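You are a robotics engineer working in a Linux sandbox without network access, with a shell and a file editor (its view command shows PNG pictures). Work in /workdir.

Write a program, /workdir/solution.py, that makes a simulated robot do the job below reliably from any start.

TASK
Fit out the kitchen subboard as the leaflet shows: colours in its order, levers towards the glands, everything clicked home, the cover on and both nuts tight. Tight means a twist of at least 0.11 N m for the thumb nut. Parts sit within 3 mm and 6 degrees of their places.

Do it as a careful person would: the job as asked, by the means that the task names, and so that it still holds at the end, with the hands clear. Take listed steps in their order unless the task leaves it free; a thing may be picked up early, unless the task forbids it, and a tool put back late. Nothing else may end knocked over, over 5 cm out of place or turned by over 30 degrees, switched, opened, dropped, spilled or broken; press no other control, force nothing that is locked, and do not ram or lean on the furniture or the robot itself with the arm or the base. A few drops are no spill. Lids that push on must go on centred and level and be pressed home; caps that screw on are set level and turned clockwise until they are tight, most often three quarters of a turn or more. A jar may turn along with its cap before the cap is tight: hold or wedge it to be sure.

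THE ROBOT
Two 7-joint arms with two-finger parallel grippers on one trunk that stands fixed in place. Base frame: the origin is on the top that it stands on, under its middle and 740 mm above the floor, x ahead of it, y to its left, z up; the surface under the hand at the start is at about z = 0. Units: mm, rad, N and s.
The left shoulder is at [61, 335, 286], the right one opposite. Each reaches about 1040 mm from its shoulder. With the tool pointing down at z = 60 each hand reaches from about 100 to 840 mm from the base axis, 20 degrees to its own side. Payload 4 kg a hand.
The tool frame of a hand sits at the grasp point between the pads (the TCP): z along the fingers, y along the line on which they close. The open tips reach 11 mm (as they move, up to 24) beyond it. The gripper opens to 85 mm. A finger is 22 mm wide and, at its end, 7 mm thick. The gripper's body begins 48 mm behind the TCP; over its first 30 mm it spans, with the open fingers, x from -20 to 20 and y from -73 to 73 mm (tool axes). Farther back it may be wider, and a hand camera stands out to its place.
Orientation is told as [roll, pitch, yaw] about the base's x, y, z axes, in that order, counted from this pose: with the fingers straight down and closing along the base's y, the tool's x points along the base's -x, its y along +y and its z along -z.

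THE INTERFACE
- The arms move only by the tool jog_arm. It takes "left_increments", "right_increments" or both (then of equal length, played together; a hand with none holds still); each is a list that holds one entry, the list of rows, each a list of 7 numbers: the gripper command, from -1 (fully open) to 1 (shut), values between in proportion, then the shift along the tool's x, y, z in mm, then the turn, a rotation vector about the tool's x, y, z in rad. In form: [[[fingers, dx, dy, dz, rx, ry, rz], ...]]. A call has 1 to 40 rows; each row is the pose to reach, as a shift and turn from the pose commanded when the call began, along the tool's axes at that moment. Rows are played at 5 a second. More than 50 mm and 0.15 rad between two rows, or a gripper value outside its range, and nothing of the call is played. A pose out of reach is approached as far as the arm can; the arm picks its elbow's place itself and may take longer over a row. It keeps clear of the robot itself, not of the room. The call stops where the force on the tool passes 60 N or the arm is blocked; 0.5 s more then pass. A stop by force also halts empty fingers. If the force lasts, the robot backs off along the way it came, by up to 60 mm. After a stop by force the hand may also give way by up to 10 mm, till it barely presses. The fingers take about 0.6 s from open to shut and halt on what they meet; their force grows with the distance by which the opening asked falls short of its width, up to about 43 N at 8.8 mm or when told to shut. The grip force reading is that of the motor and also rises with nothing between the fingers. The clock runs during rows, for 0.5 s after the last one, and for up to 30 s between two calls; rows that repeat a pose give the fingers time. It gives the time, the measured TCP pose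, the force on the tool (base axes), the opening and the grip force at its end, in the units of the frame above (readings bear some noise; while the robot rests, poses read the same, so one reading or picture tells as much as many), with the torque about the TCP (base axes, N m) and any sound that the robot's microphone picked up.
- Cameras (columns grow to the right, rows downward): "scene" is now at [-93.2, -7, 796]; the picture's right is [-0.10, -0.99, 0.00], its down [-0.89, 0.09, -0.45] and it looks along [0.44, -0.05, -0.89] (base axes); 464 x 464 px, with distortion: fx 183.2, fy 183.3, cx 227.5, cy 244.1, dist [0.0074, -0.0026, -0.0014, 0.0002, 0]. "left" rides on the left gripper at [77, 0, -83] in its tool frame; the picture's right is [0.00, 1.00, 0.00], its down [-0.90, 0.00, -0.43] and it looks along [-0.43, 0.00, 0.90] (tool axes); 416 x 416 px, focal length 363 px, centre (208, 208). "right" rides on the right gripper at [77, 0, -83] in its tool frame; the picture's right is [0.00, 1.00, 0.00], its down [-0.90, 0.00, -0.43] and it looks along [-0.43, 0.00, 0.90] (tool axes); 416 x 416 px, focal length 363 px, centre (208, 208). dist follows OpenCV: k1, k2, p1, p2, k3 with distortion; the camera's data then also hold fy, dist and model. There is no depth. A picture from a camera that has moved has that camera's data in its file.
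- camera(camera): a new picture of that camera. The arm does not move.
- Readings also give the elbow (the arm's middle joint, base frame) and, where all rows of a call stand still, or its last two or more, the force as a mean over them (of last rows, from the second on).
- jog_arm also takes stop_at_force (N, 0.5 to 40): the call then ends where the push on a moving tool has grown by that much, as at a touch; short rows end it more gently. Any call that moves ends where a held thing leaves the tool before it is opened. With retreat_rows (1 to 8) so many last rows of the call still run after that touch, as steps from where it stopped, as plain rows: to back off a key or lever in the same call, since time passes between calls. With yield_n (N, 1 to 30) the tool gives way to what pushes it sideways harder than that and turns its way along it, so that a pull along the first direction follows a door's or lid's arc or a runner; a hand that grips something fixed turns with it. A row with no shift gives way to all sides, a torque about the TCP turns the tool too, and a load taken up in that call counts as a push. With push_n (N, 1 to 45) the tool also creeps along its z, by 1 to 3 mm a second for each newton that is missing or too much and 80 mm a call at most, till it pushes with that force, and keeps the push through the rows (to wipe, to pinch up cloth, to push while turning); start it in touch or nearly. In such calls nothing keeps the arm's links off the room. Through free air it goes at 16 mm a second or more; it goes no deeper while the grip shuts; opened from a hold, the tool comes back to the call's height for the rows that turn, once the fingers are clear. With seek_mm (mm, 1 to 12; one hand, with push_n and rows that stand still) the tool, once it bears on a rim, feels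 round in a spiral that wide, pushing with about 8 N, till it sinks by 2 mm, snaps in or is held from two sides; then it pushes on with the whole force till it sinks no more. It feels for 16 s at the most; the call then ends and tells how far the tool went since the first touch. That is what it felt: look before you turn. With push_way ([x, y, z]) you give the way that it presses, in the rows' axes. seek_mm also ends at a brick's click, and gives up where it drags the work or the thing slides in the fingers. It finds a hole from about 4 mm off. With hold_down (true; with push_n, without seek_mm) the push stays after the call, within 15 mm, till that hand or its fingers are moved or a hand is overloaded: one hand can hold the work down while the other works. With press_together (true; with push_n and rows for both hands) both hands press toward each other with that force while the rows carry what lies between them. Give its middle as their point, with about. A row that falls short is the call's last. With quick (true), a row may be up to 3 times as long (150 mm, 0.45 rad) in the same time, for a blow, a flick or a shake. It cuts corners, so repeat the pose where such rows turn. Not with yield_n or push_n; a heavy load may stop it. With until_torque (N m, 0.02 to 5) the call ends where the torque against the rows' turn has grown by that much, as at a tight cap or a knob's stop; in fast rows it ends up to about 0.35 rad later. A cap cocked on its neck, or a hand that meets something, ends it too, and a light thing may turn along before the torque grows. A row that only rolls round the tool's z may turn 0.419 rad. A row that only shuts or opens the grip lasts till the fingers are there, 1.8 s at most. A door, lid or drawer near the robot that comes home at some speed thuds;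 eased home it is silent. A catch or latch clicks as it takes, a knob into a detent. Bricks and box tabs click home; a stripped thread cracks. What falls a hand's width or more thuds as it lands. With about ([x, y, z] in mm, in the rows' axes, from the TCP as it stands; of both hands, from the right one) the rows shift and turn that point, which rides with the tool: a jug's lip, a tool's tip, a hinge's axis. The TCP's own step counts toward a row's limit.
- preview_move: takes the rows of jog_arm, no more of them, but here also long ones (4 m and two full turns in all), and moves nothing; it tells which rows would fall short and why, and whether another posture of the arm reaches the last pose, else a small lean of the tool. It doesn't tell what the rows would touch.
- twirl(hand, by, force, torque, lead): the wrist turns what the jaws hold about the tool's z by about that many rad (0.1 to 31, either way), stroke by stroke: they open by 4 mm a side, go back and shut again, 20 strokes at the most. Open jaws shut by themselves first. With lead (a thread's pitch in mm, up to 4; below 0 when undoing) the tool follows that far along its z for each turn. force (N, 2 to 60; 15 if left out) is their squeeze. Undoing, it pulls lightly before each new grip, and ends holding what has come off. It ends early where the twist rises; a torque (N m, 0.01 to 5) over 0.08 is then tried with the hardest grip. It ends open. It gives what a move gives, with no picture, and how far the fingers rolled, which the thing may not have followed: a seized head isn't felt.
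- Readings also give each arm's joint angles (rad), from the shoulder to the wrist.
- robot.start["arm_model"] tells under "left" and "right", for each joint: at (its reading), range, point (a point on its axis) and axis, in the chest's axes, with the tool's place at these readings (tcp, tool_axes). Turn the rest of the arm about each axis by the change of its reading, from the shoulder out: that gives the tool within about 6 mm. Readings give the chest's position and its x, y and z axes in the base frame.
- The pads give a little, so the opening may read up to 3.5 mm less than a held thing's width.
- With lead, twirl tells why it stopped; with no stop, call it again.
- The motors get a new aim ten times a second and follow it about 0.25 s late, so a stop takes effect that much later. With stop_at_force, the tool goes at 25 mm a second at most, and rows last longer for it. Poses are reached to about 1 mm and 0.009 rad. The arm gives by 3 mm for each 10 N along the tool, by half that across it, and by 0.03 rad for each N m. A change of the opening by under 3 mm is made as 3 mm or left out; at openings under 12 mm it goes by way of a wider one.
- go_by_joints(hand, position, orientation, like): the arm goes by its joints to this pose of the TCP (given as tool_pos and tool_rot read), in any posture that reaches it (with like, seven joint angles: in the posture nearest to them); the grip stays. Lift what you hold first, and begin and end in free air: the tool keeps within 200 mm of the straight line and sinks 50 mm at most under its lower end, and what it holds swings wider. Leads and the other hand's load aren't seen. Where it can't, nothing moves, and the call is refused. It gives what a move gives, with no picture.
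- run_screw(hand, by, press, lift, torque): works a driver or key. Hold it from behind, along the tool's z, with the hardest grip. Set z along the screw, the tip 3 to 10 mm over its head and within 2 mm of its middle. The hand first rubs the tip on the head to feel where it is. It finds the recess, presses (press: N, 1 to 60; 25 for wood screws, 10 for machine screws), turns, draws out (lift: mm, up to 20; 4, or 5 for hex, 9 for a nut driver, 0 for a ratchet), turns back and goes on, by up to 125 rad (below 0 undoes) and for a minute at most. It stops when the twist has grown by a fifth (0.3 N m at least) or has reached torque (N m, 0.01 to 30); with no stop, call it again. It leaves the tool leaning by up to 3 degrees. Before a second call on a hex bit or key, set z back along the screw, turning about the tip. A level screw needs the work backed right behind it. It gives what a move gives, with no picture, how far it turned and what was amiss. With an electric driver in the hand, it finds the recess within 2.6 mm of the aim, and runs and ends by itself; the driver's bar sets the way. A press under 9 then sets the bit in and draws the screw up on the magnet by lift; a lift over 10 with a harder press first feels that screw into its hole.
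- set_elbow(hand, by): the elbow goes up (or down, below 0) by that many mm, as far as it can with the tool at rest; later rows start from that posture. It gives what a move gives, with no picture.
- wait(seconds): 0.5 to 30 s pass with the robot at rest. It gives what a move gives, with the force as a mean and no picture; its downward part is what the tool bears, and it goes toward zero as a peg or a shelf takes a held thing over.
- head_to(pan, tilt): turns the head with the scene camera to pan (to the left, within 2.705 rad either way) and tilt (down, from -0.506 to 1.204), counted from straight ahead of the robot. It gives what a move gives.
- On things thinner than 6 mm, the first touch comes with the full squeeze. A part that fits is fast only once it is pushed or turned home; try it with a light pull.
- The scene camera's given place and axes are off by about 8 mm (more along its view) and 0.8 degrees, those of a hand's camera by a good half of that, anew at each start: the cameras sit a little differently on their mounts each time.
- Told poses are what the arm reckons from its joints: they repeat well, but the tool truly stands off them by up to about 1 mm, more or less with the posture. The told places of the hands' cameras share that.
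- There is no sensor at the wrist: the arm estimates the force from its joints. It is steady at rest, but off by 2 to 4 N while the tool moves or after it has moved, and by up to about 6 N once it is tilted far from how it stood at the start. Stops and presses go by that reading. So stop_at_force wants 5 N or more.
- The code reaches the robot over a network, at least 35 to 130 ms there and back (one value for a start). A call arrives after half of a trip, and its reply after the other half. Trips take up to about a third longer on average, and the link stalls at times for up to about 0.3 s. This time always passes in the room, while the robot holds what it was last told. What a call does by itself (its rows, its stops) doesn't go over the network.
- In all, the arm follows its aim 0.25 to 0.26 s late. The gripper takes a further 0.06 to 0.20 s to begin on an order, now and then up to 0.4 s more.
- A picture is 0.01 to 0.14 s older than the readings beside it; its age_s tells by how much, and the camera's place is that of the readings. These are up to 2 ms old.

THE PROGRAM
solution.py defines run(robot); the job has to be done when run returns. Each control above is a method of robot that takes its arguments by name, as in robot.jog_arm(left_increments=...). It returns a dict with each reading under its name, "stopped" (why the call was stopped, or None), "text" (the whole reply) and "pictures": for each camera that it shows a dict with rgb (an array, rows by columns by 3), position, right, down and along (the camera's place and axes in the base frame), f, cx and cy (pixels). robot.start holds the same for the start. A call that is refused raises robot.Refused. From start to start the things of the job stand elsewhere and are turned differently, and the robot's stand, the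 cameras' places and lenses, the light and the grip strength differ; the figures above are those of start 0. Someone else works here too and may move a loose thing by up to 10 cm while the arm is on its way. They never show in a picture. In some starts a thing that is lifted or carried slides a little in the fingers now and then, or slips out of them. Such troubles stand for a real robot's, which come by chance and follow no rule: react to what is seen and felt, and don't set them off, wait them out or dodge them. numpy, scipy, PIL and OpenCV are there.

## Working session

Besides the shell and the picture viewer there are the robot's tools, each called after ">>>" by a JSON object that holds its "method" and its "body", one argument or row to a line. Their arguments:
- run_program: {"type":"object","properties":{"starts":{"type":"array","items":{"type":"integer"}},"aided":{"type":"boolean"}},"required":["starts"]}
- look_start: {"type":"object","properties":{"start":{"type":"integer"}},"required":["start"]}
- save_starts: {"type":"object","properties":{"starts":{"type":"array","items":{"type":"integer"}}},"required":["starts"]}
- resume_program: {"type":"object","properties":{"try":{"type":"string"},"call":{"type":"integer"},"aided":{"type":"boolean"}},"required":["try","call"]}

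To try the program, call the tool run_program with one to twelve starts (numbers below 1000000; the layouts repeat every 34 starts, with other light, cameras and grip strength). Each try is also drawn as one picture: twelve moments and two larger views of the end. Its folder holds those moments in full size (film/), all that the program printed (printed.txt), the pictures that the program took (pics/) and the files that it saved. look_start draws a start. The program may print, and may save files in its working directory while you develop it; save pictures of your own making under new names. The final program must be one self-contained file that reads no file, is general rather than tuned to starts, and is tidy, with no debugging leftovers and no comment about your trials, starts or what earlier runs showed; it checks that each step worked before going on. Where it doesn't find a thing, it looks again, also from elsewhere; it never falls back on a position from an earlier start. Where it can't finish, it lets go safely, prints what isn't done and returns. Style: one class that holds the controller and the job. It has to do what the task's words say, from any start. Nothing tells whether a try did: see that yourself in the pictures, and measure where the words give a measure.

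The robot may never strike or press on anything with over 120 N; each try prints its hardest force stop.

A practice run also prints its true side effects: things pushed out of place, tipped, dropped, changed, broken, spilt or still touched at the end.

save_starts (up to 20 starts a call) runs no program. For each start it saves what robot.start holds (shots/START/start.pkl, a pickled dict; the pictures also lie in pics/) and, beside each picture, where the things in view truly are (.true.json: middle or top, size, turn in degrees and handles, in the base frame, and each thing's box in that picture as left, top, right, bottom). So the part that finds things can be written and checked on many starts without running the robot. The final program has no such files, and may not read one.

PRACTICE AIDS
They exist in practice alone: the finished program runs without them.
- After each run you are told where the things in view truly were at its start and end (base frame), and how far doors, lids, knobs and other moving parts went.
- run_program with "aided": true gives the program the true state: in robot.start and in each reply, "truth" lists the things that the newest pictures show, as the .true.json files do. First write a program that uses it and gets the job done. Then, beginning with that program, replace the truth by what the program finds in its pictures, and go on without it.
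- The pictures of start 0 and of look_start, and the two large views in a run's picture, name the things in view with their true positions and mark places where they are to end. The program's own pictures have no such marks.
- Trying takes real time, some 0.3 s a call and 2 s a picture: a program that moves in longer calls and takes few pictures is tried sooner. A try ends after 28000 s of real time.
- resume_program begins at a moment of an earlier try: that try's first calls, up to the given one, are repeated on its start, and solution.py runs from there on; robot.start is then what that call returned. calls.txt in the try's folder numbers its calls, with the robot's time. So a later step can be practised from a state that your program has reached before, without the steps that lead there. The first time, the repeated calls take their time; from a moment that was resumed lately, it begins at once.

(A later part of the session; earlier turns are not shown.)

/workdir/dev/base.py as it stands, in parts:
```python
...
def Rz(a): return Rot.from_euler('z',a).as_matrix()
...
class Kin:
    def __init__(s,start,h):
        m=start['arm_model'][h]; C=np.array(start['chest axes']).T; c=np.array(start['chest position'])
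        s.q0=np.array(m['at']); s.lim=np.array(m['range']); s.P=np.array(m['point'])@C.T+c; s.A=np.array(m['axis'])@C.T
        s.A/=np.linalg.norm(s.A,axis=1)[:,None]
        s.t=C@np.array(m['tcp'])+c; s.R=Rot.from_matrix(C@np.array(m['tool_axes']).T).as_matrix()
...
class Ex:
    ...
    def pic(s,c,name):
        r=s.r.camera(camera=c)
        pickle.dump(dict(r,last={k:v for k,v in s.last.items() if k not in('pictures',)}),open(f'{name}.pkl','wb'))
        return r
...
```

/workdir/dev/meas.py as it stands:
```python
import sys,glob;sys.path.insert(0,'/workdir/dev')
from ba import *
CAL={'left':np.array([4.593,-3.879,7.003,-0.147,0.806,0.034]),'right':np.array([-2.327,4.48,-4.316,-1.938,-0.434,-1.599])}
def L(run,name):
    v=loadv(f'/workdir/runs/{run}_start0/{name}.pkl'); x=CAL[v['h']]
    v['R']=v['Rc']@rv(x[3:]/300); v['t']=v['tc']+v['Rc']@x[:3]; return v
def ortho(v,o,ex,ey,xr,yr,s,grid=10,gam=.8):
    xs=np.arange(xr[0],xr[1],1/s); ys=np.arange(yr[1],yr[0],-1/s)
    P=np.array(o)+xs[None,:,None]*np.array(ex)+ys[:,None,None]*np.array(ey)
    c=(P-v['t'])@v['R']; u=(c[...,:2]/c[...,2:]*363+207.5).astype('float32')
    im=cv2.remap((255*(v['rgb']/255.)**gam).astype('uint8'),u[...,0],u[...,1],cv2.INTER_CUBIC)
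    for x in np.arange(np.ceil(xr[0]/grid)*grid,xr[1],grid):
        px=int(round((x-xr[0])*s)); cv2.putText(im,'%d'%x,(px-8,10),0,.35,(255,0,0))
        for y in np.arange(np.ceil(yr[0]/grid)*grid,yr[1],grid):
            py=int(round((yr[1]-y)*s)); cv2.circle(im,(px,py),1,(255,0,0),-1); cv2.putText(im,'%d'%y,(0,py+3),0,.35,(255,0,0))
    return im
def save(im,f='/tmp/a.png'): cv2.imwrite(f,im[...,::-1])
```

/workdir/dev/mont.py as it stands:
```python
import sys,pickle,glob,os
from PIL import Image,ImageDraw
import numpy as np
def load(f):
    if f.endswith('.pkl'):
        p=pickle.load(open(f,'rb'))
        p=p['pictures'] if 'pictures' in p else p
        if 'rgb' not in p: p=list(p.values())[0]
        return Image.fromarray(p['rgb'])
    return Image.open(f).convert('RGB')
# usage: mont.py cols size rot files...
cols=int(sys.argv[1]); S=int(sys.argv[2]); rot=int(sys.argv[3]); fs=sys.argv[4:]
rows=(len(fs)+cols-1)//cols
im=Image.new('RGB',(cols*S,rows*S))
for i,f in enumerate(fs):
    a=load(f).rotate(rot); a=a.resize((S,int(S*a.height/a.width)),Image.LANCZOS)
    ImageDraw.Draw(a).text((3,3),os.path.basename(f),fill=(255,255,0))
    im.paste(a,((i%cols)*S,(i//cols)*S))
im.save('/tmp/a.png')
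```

View /tmp/b.png

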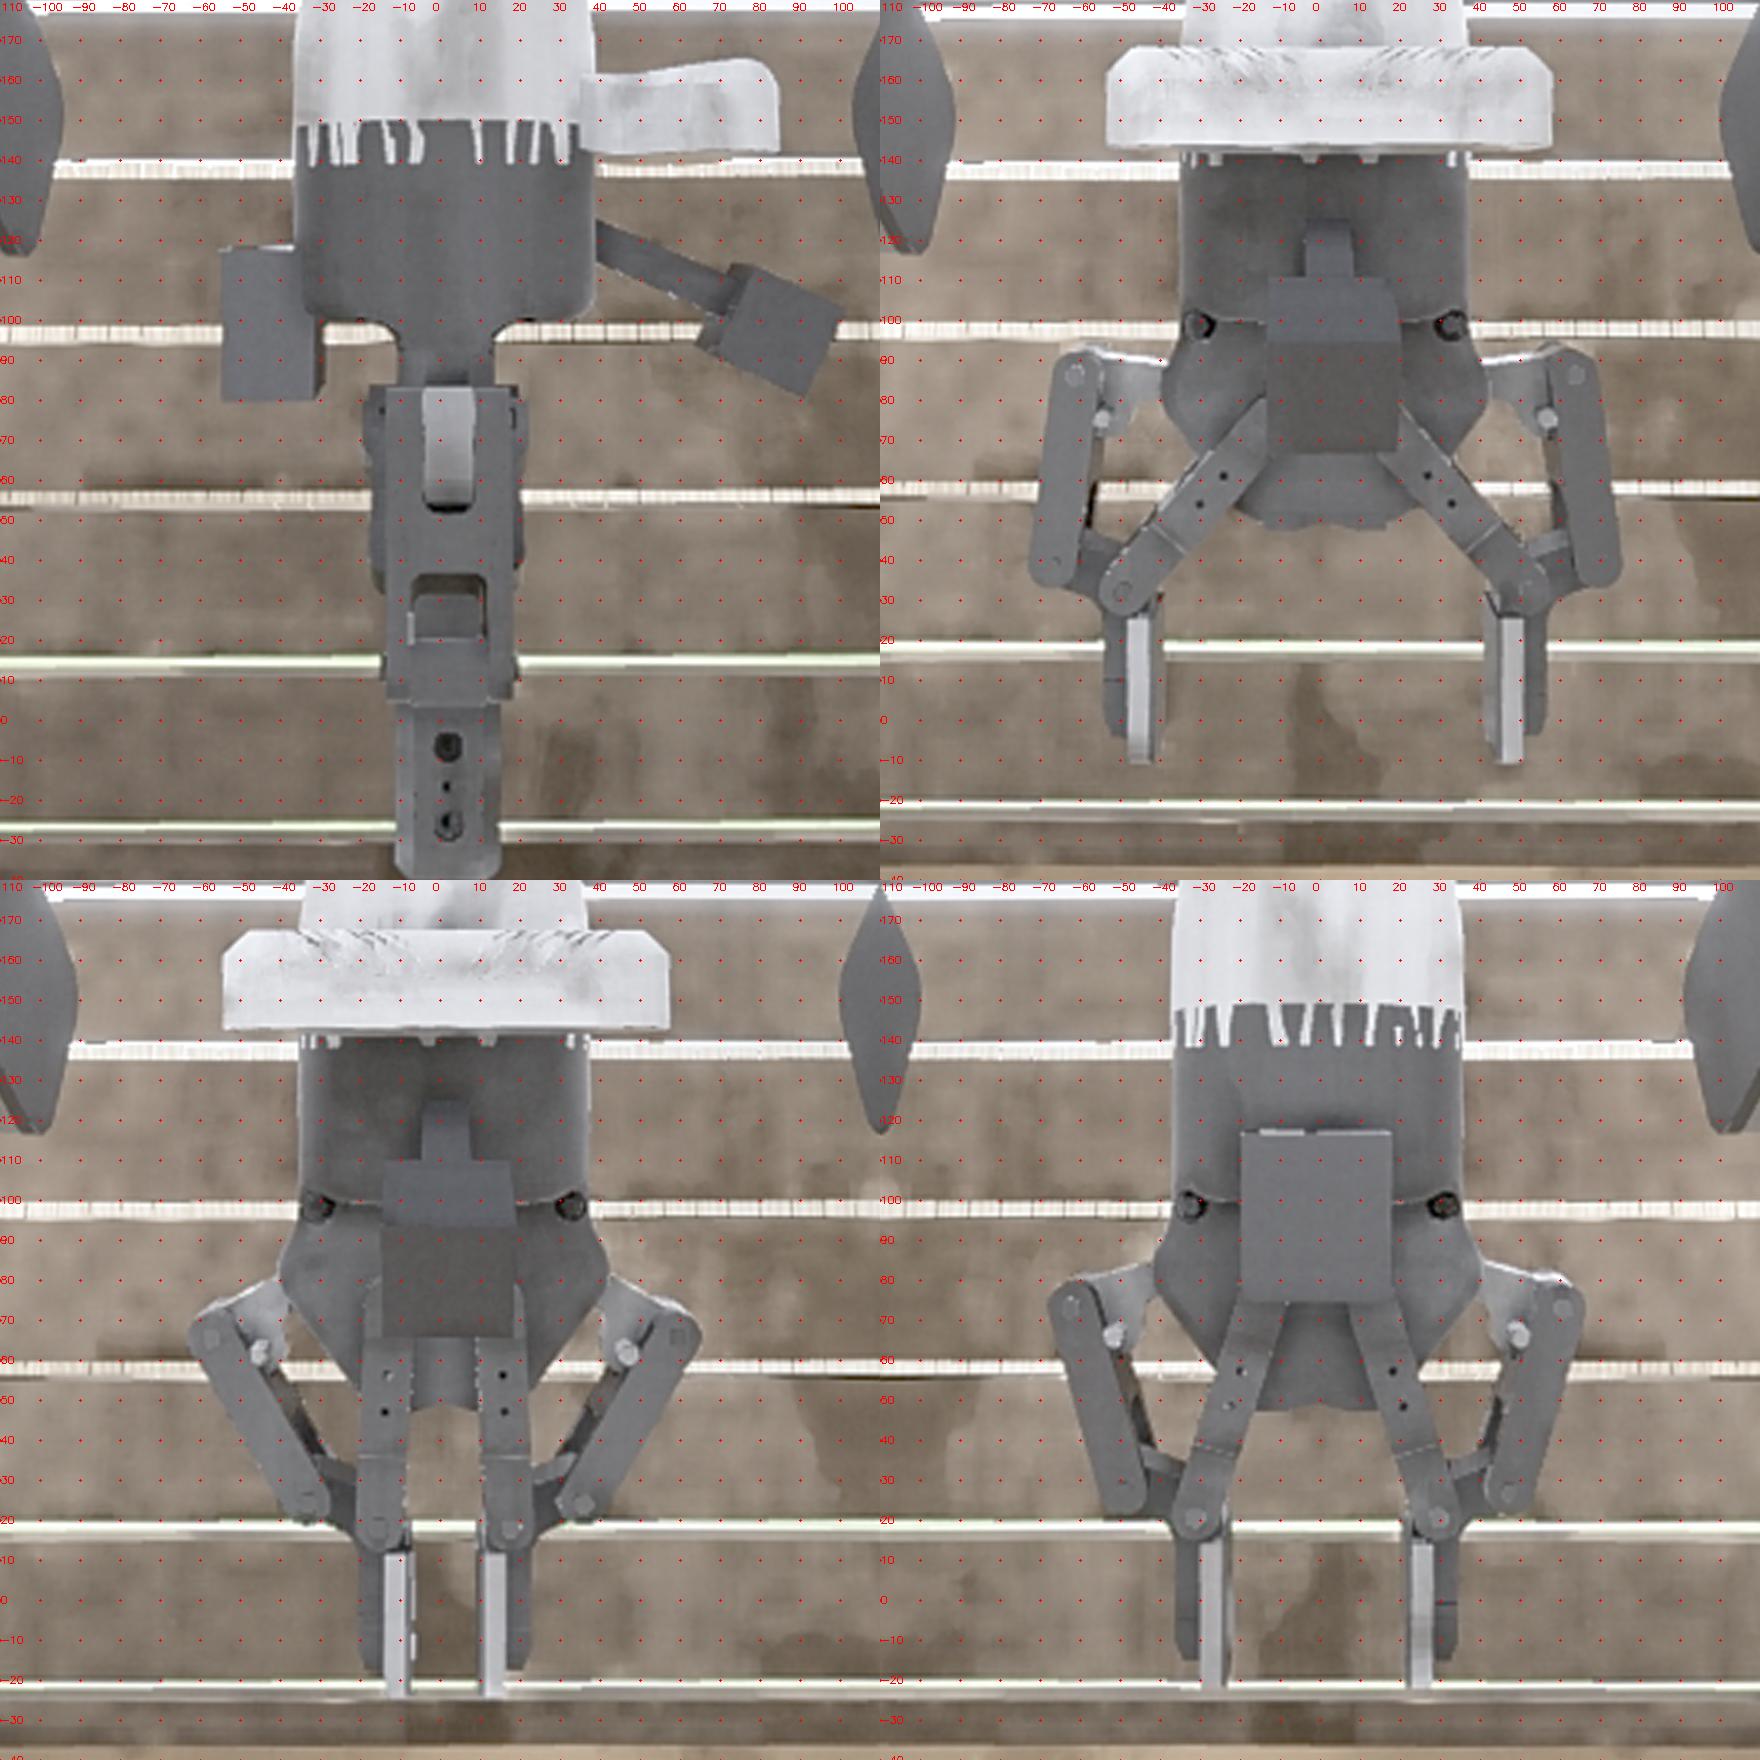

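View /tmp/a.png

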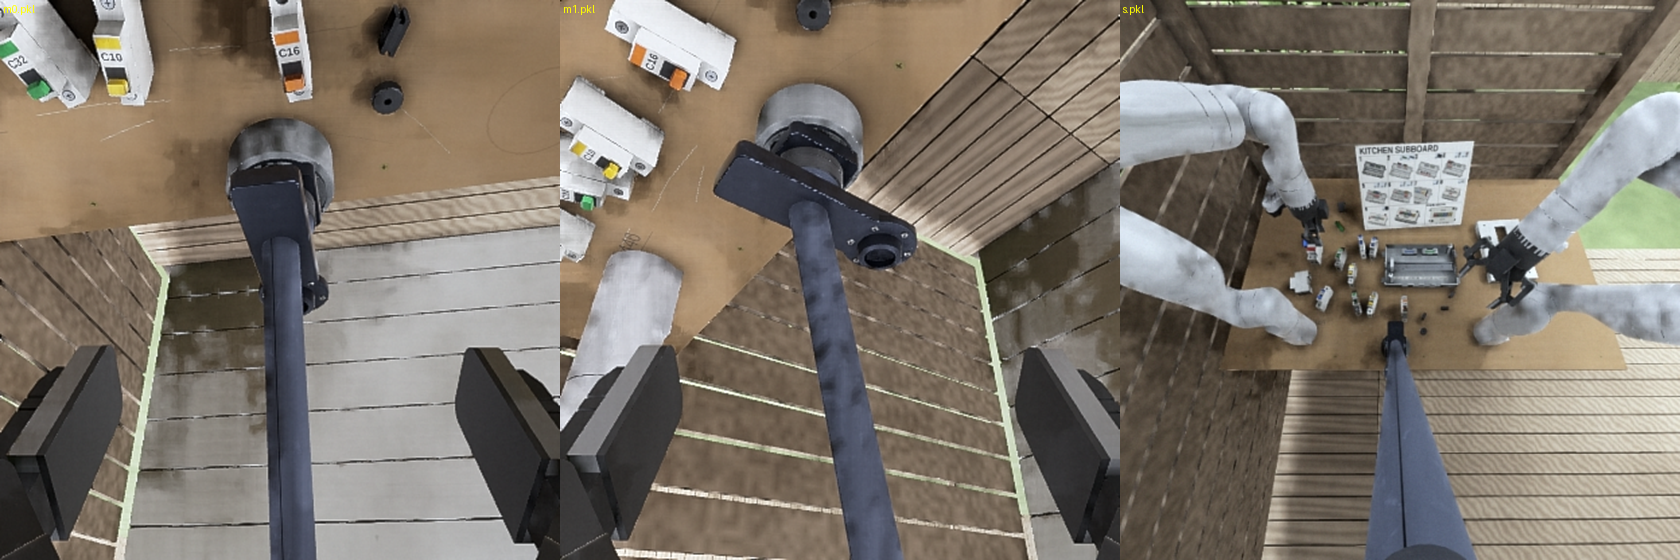

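```bash
cd /workdir; cat > /tmp/g.py <<'EOF'
import sys;sys.path.insert(0,'/workdir/dev')
from meas import *
a,b=L('012','m0'),L('012','m1')
def ray(v,u): d=v['R']@np.r_[(np.array(u)*416/560-208)/363,1]; return v['t'],d/np.linalg.norm(d)
def tri(u,w):
    A=np.zeros((3,3));B=np.zeros(3)
    for o,d in(ray(a,u),ray(b,w)): M=np.eye(3)-np.outer(d,d);A+=M;B+=M@o
    p=np.linalg.solve(A,B); o,d=ray(a,u); return p.round(),np.linalg.norm(np.cross(p-o,d)).round(1)
print('corner L',tri((231,184),(156,192)),'corner R',tri((298,180),(183,147)),'pole',tri((283,252),(250,218)),'base',tri((281,170),(250,130)),'knob',tri((305,297),(318,250)))
out=[ortho(v,[0,0,z],[0,-1,0],[1,0,0],(-100,100),(-160,100),2.2,20,gam=.6) for z in(55,140) for v in(a,b)]
save(np.hstack(out))
EOF
python3 /tmp/g.py
```

```text
corner L (array([ 68.,  25., 100.]), np.float64(1.0)) corner R (array([ 69., -27., 101.]), np.float64(2.3)) pole (array([ -6.,  -2., 110.]), np.float64(0.3)) base (array([-1., -3.,  9.]), np.float64(4.3)) knob (array([-70., -12., 119.]), np.float64(2.2))
```

View /tmp/a.png

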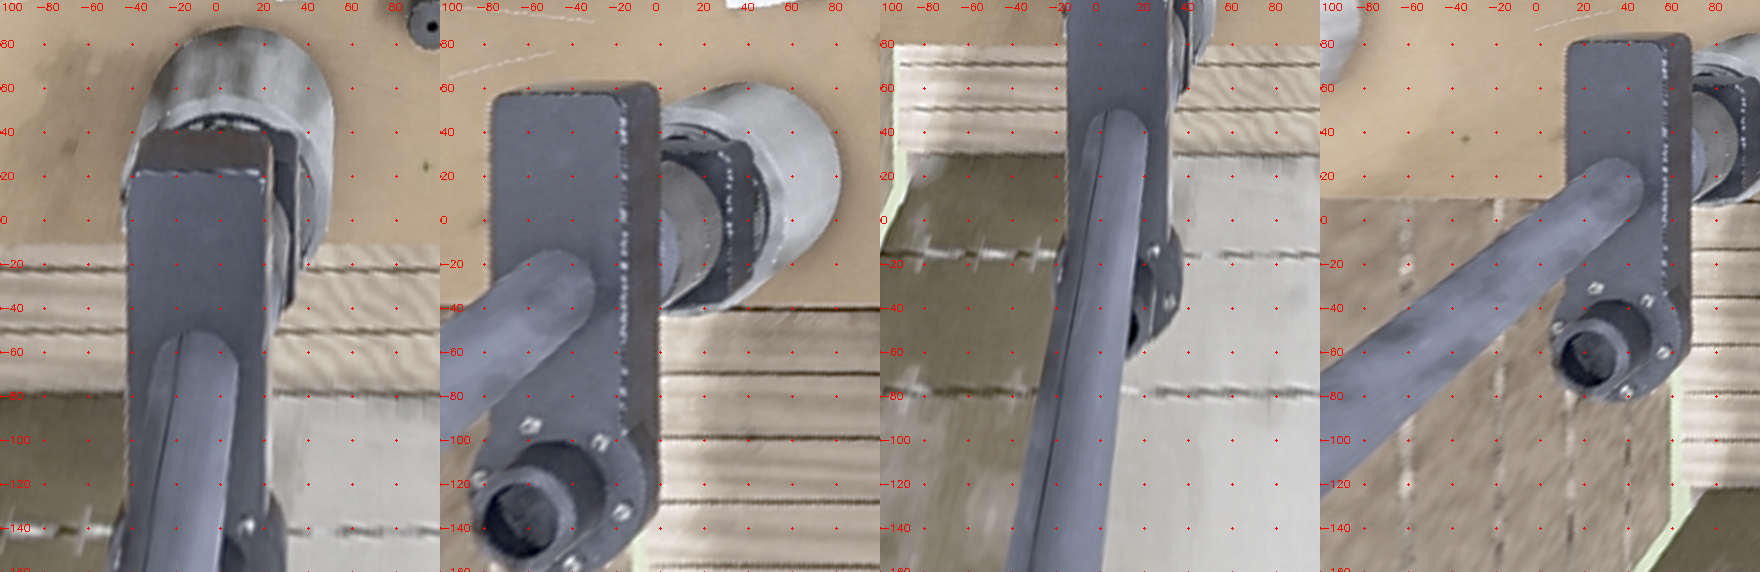

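```bash
cd /workdir
cat > /tmp/g.py <<'EOF'
import sys;sys.path.insert(0,'/workdir/dev')
from base import *
import time
def sample(p,P):
    R=np.array([p['right'],p['down'],p['along']]).T
    c=(P-np.array(p['position']))@R
    x,y=c[...,0]/c[...,2],c[...,1]/c[...,2]; k1,k2,p1,p2,k3=p['dist']; r=x*x+y*y; s=1+r*(k1+r*(k2+r*k3))
    u=(x*s+2*p1*x*y+p2*(r+2*x*x))*p['f']+p['cx']-.5; v=(y*s+p1*(r+2*y*y)+2*p2*x*y)*p['fy']+p['cy']-.5
    return cv2.remap(p['rgb'],u.astype('float32'),v.astype('float32'),cv2.INTER_LINEAR)
out=[]
for i in range(20):
    s=pickle.load(open(f'/workdir/shots/{i}/start.pkl','rb')); p=s['pictures']['scene']
    if i==0: print(s['arm_model']['left']['range'])
    print(i,p['model'],np.round(p['dist'],3),end=' ')
    g=np.arange(-900,900.1,5); X,Y=np.meshgrid(g,g)
    best=[]
    for a in np.radians(np.arange(-170,-9,3)):
        P=np.stack([X,Y,X*0+20],-1)@Rz(a).T
        im=sample(p,P).astype('float32')+8
        w=np.log(im[...,0]/im[...,2])
        t=np.zeros((49,69),'float32'); t[:]=1; t[5:-5,5:-5]=0; t/=t.sum(); t[8:-8,8:-8]=-1/33/53
        w=np.clip(w,0,.6)
        r=cv2.matchTemplate(w,t,cv2.TM_CCORR)
        br=np.log(im.mean(2)); t2=np.where(t>0,t,0)+np.where(t<0,t,0)
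        r+=.3*np.minimum(0,cv2.matchTemplate(br,t2,cv2.TM_CCORR))
        k=np.unravel_index(r.argmax(),r.shape); best.append((r.max(),a,P[k[0]+24,k[1]+34]))
    b=max(best,key=lambda x:x[0]); print(round(b[0],2),round(np.degrees(b[1])),b[2].round())
    xs,ys=np.meshgrid(np.arange(-900,900,4.),np.arange(700,-600,-4.))
    im=sample(p,np.stack([xs,ys,xs*0],-1)@Rz(b[1]).T+b[2]*[1,1,0])
    cv2.rectangle(im,(225-35,175-22),(225+35,175+22),(255,0,0)); cv2.putText(im,str(i),(5,20),0,.7,(255,255,0),2)
    for x in range(-800,801,200):
        for y in range(-400,601,200): cv2.circle(im,(225+x//4,175-y//4),1,(0,0,255),-1)
    out.append(im)
cv2.imwrite('/tmp/a.png',np.vstack([np.hstack(out[k:k+4]) for k in range(0,20,4)])[...,::-1])
EOF
time python3 /tmp/g.py
```

```text
[[-3.05433, 3.05433], [-2.19911, 2.19911], [-3.05433, 3.05433], [0.03491, 2.53073], [-3.05433, 3.05433], [-2.04204, 2.04204], [-3.05433, 3.05433]]
0 radial [ 0.007 -0.003 -0.001  0.     0.   ] 0.27 -89 [ 332. -104.   20.]
1 radial [ 0.007 -0.003 -0.001  0.     0.   ] 0.36 -89 [327. -94.  20.]
2 radial [ 0.007 -0.003 -0.001  0.     0.   ] 0.35 -89 [347. -94.  20.]
3 radial [ 0.007 -0.003 -0.001  0.     0.   ] 0.32 -89 [330.  -9.  20.]
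4 radial [ 0.007 -0.003 -0.001  0.     0.   ] 0.39 -89 [276. -40.  20.]
5 radial [ 0.007 -0.003 -0.001  0.     0.   ] 0.33 -89 [ 322. -104.   20.]
6 radial [ 0.007 -0.003 -0.001  0.     0.   ] 0.32 -89 [ 326. -314.   20.]
7 radial [ 0.007 -0.003 -0.001  0.     0.   ] 0.36 -89 [333. 111.  20.]
8 radial [ 0.007 -0.003 -0.001  0.     0.   ] 0.32 -89 [316. 206.  20.]
9 radial [ 0.007 -0.003 -0.001  0.     0.   ] 0.18 -11 [ 316. -235.   20.]
10 radial [ 0.007 -0.003 -0.001  0.     0.   ] 0.34 -89 [ 258. -146.   20.]
11 radial [ 0.007 -0.003 -0.001  0.     0.   ] 0.4 -89 [319.  71.  20.]
12 radial [ 0.007 -0.003 -0.001  0.     0.   ] 0.38 -89 [325. 286.  20.]
13 radial [ 0.007 -0.003 -0.001  0.     0.   ] 0.37 -92 [335. 293.  20.]
14 radial [ 0.007 -0.003 -0.001  0.     0.   ] 0.38 -92 [327. 199.  20.]
15 radial [ 0.007 -0.003 -0.001  0.     0.   ] 0.37 -92 [ 337. -102.   20.]
16 radial [ 0.007 -0.003 -0.001  0.     0.   ] 0.36 -92 [ 331. -117.   20.]
17 radial [ 0.007 -0.003 -0.001  0.     0.   ] 0.36 -134 [361. 180.  20.]
18 radial [ 0.007 -0.003 -0.001  0.     0.   ] 0.39 -89 [327. -94.  20.]
19 radial [ 0.007 -0.003 -0.001  0.     0.   ] 0.39 -89 [323. 101.  20.]
real	0m10.012s
user	0m10.139s
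sys	0m0.607s
```

View /tmp/a.png

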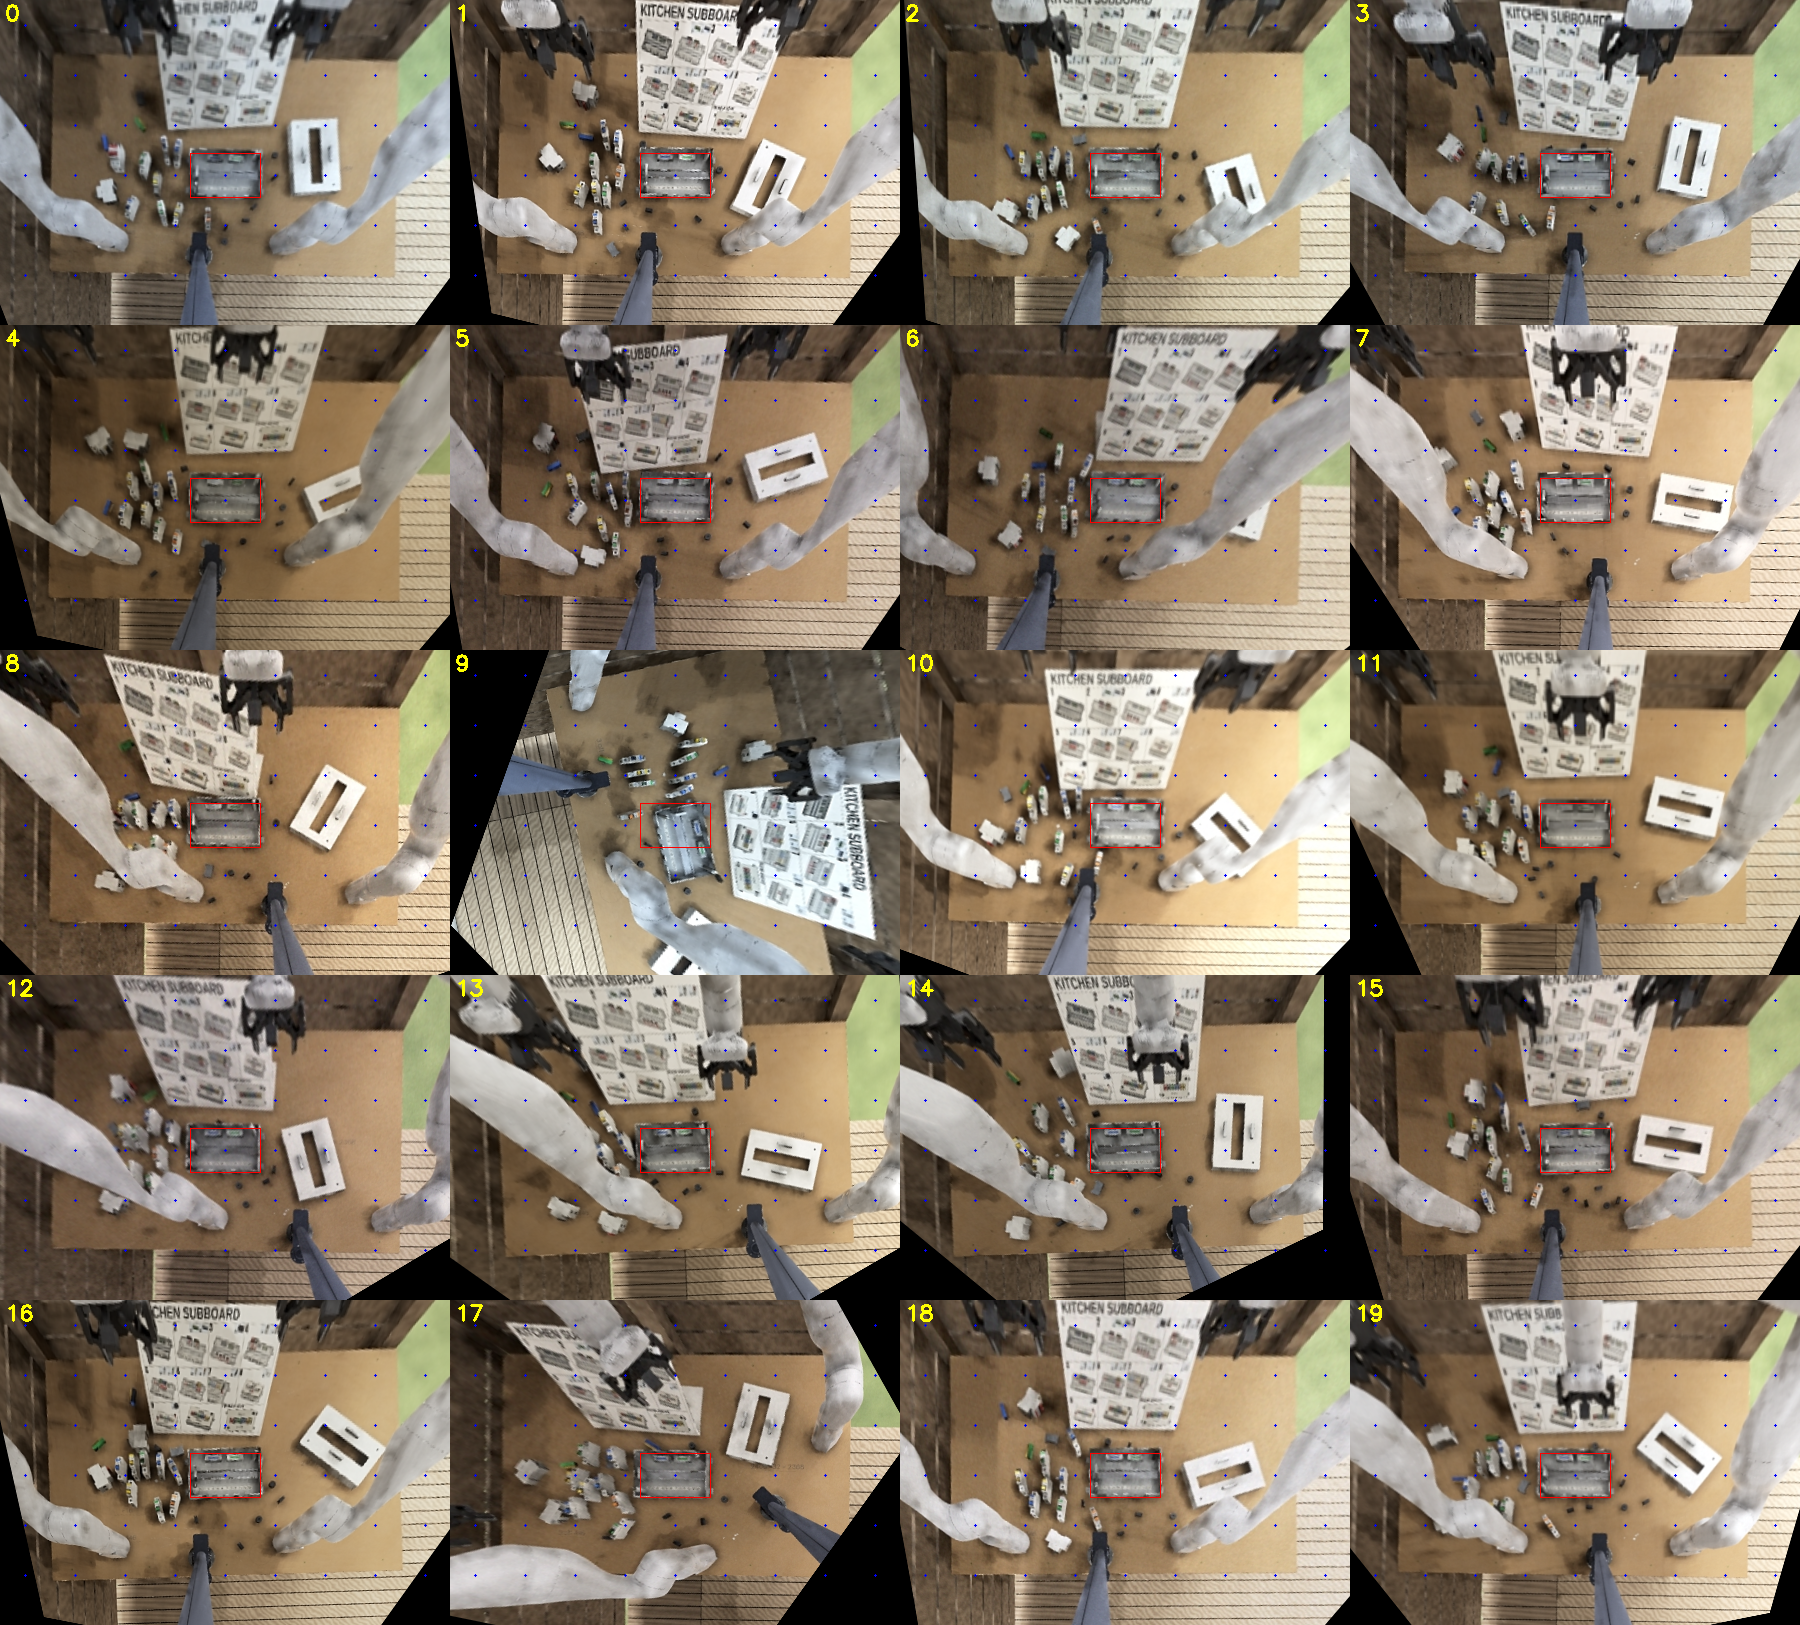

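```bash
cd /workdir
python3 - <<'EOF'
import json,glob
for i in range(20):
    for f in glob.glob(f'/workdir/shots/{i}/pics/*.true.json'):
        d=json.load(open(f)); d=d if isinstance(d,list) else list(d.values())[0]
        for t in d:
            if 'leaf' in t['name']: print(i,{k:v for k,v in t.items() if k!='name'})
EOF
python3 dev/mont.py 3 600 0 shots/{5,8,17}/pics/000_right.png
```

```text
Traceback (most recent call last):
  File "<stdin>", line 5, in <module>
TypeError: 'float' object is not iterable
```

View /tmp/a.png

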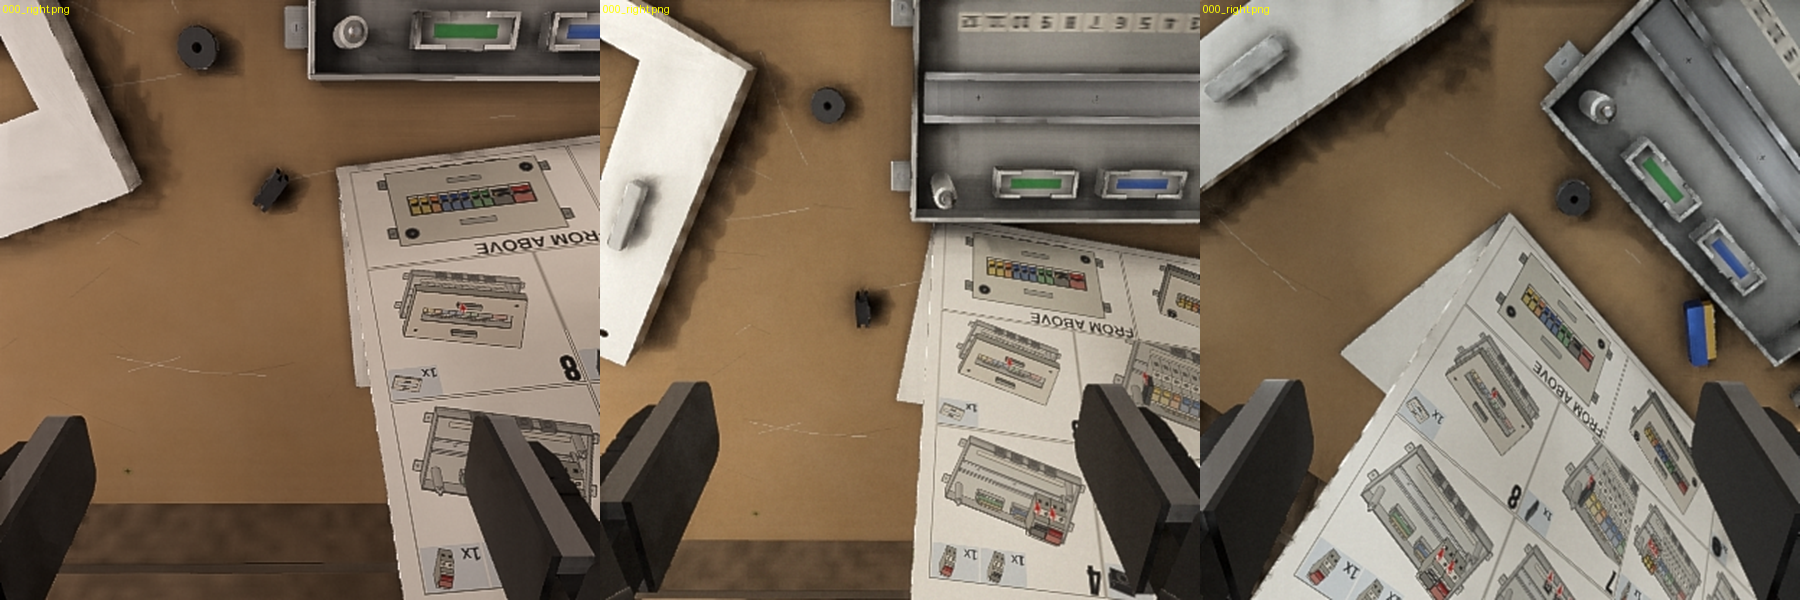

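```bash
cd /workdir; python3 - <<'EOF'
import json,glob
for i in range(20):
    for f in sorted(glob.glob(f'/workdir/shots/{i}/pics/*.true.json')):
        d=json.load(open(f)); 
        L=[v for v in d.values() if isinstance(v,list) and v and isinstance(v[0],dict)]
        for t in (L[0] if L else []):
            if 'leaf' in t['name']: print(i,{k:v for k,v in t.items() if k not in('box',)})
EOF
cat shots/5/pics/000_right.true.json | head -c 900
```

```text
13 {'name': 'leaflet', 'centre': [613.0, 342.0, 133.0], 'size': [420.0, 193.0, 265.0], 'yaw': -90.0, 'tilt': 0, 'foot_top_z': [0.0, 265.0]}
13 {'name': 'leaflet', 'centre': [613.0, 342.0, 133.0], 'size': [420.0, 193.0, 265.0], 'yaw': -90.0, 'tilt': 0, 'foot_top_z': [0.0, 265.0]}
13 {'name': 'leaflet', 'centre': [613.0, 342.0, 133.0], 'size': [420.0, 193.0, 265.0], 'yaw': -90.0, 'tilt': 0, 'foot_top_z': [0.0, 265.0]}
{"time_s": 0.0, "things": [{"name": "cable gland", "centre": [161.0, -44.0, 10.0], "size": [28.0, 11.0, 20.0], "yaw": -76.0, "tilt": 0, "foot_top_z": [0.0, 20.0]}, {"name": "cable gland", "centre": [228.0, -384.0, 10.0], "size": [28.0, 11.0, 20.0], "yaw": -131.0, "tilt": 0, "foot_top_z": [0.0, 20.0]}, {"name": "cable gland", "centre": [106.0, -62.0, 10.0], "size": [28.0, 11.0, 20.0], "yaw": -93.0, "tilt": 0, "foot_top_z": [0.0, 20.0]}, {"name": "cable gland", "centre": [491.0, -266.0, 10.0], "size": [28.0, 11.0, 20.0], "yaw": 143.0, "tilt": 0, "foot_top_z": [0.0, 20.0], "box": [175, 116, 200, 148]}, {"name": "board cover", "centre": [449.0, -522.0, 23.0], "size": [280.0, 180.0, 46.0], "yaw": 109.0, "tilt": 0, "foot_top_z": [0.0, 46.0], "box": [0, 0, 98, 165]}, {"name": "red main switch", "centre": [542.0, 407.0, 18.0], "size": [36.0, 85.0, 76.0], "yaw": -112.0, "tilt": 90, "foot_top_z": 
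```

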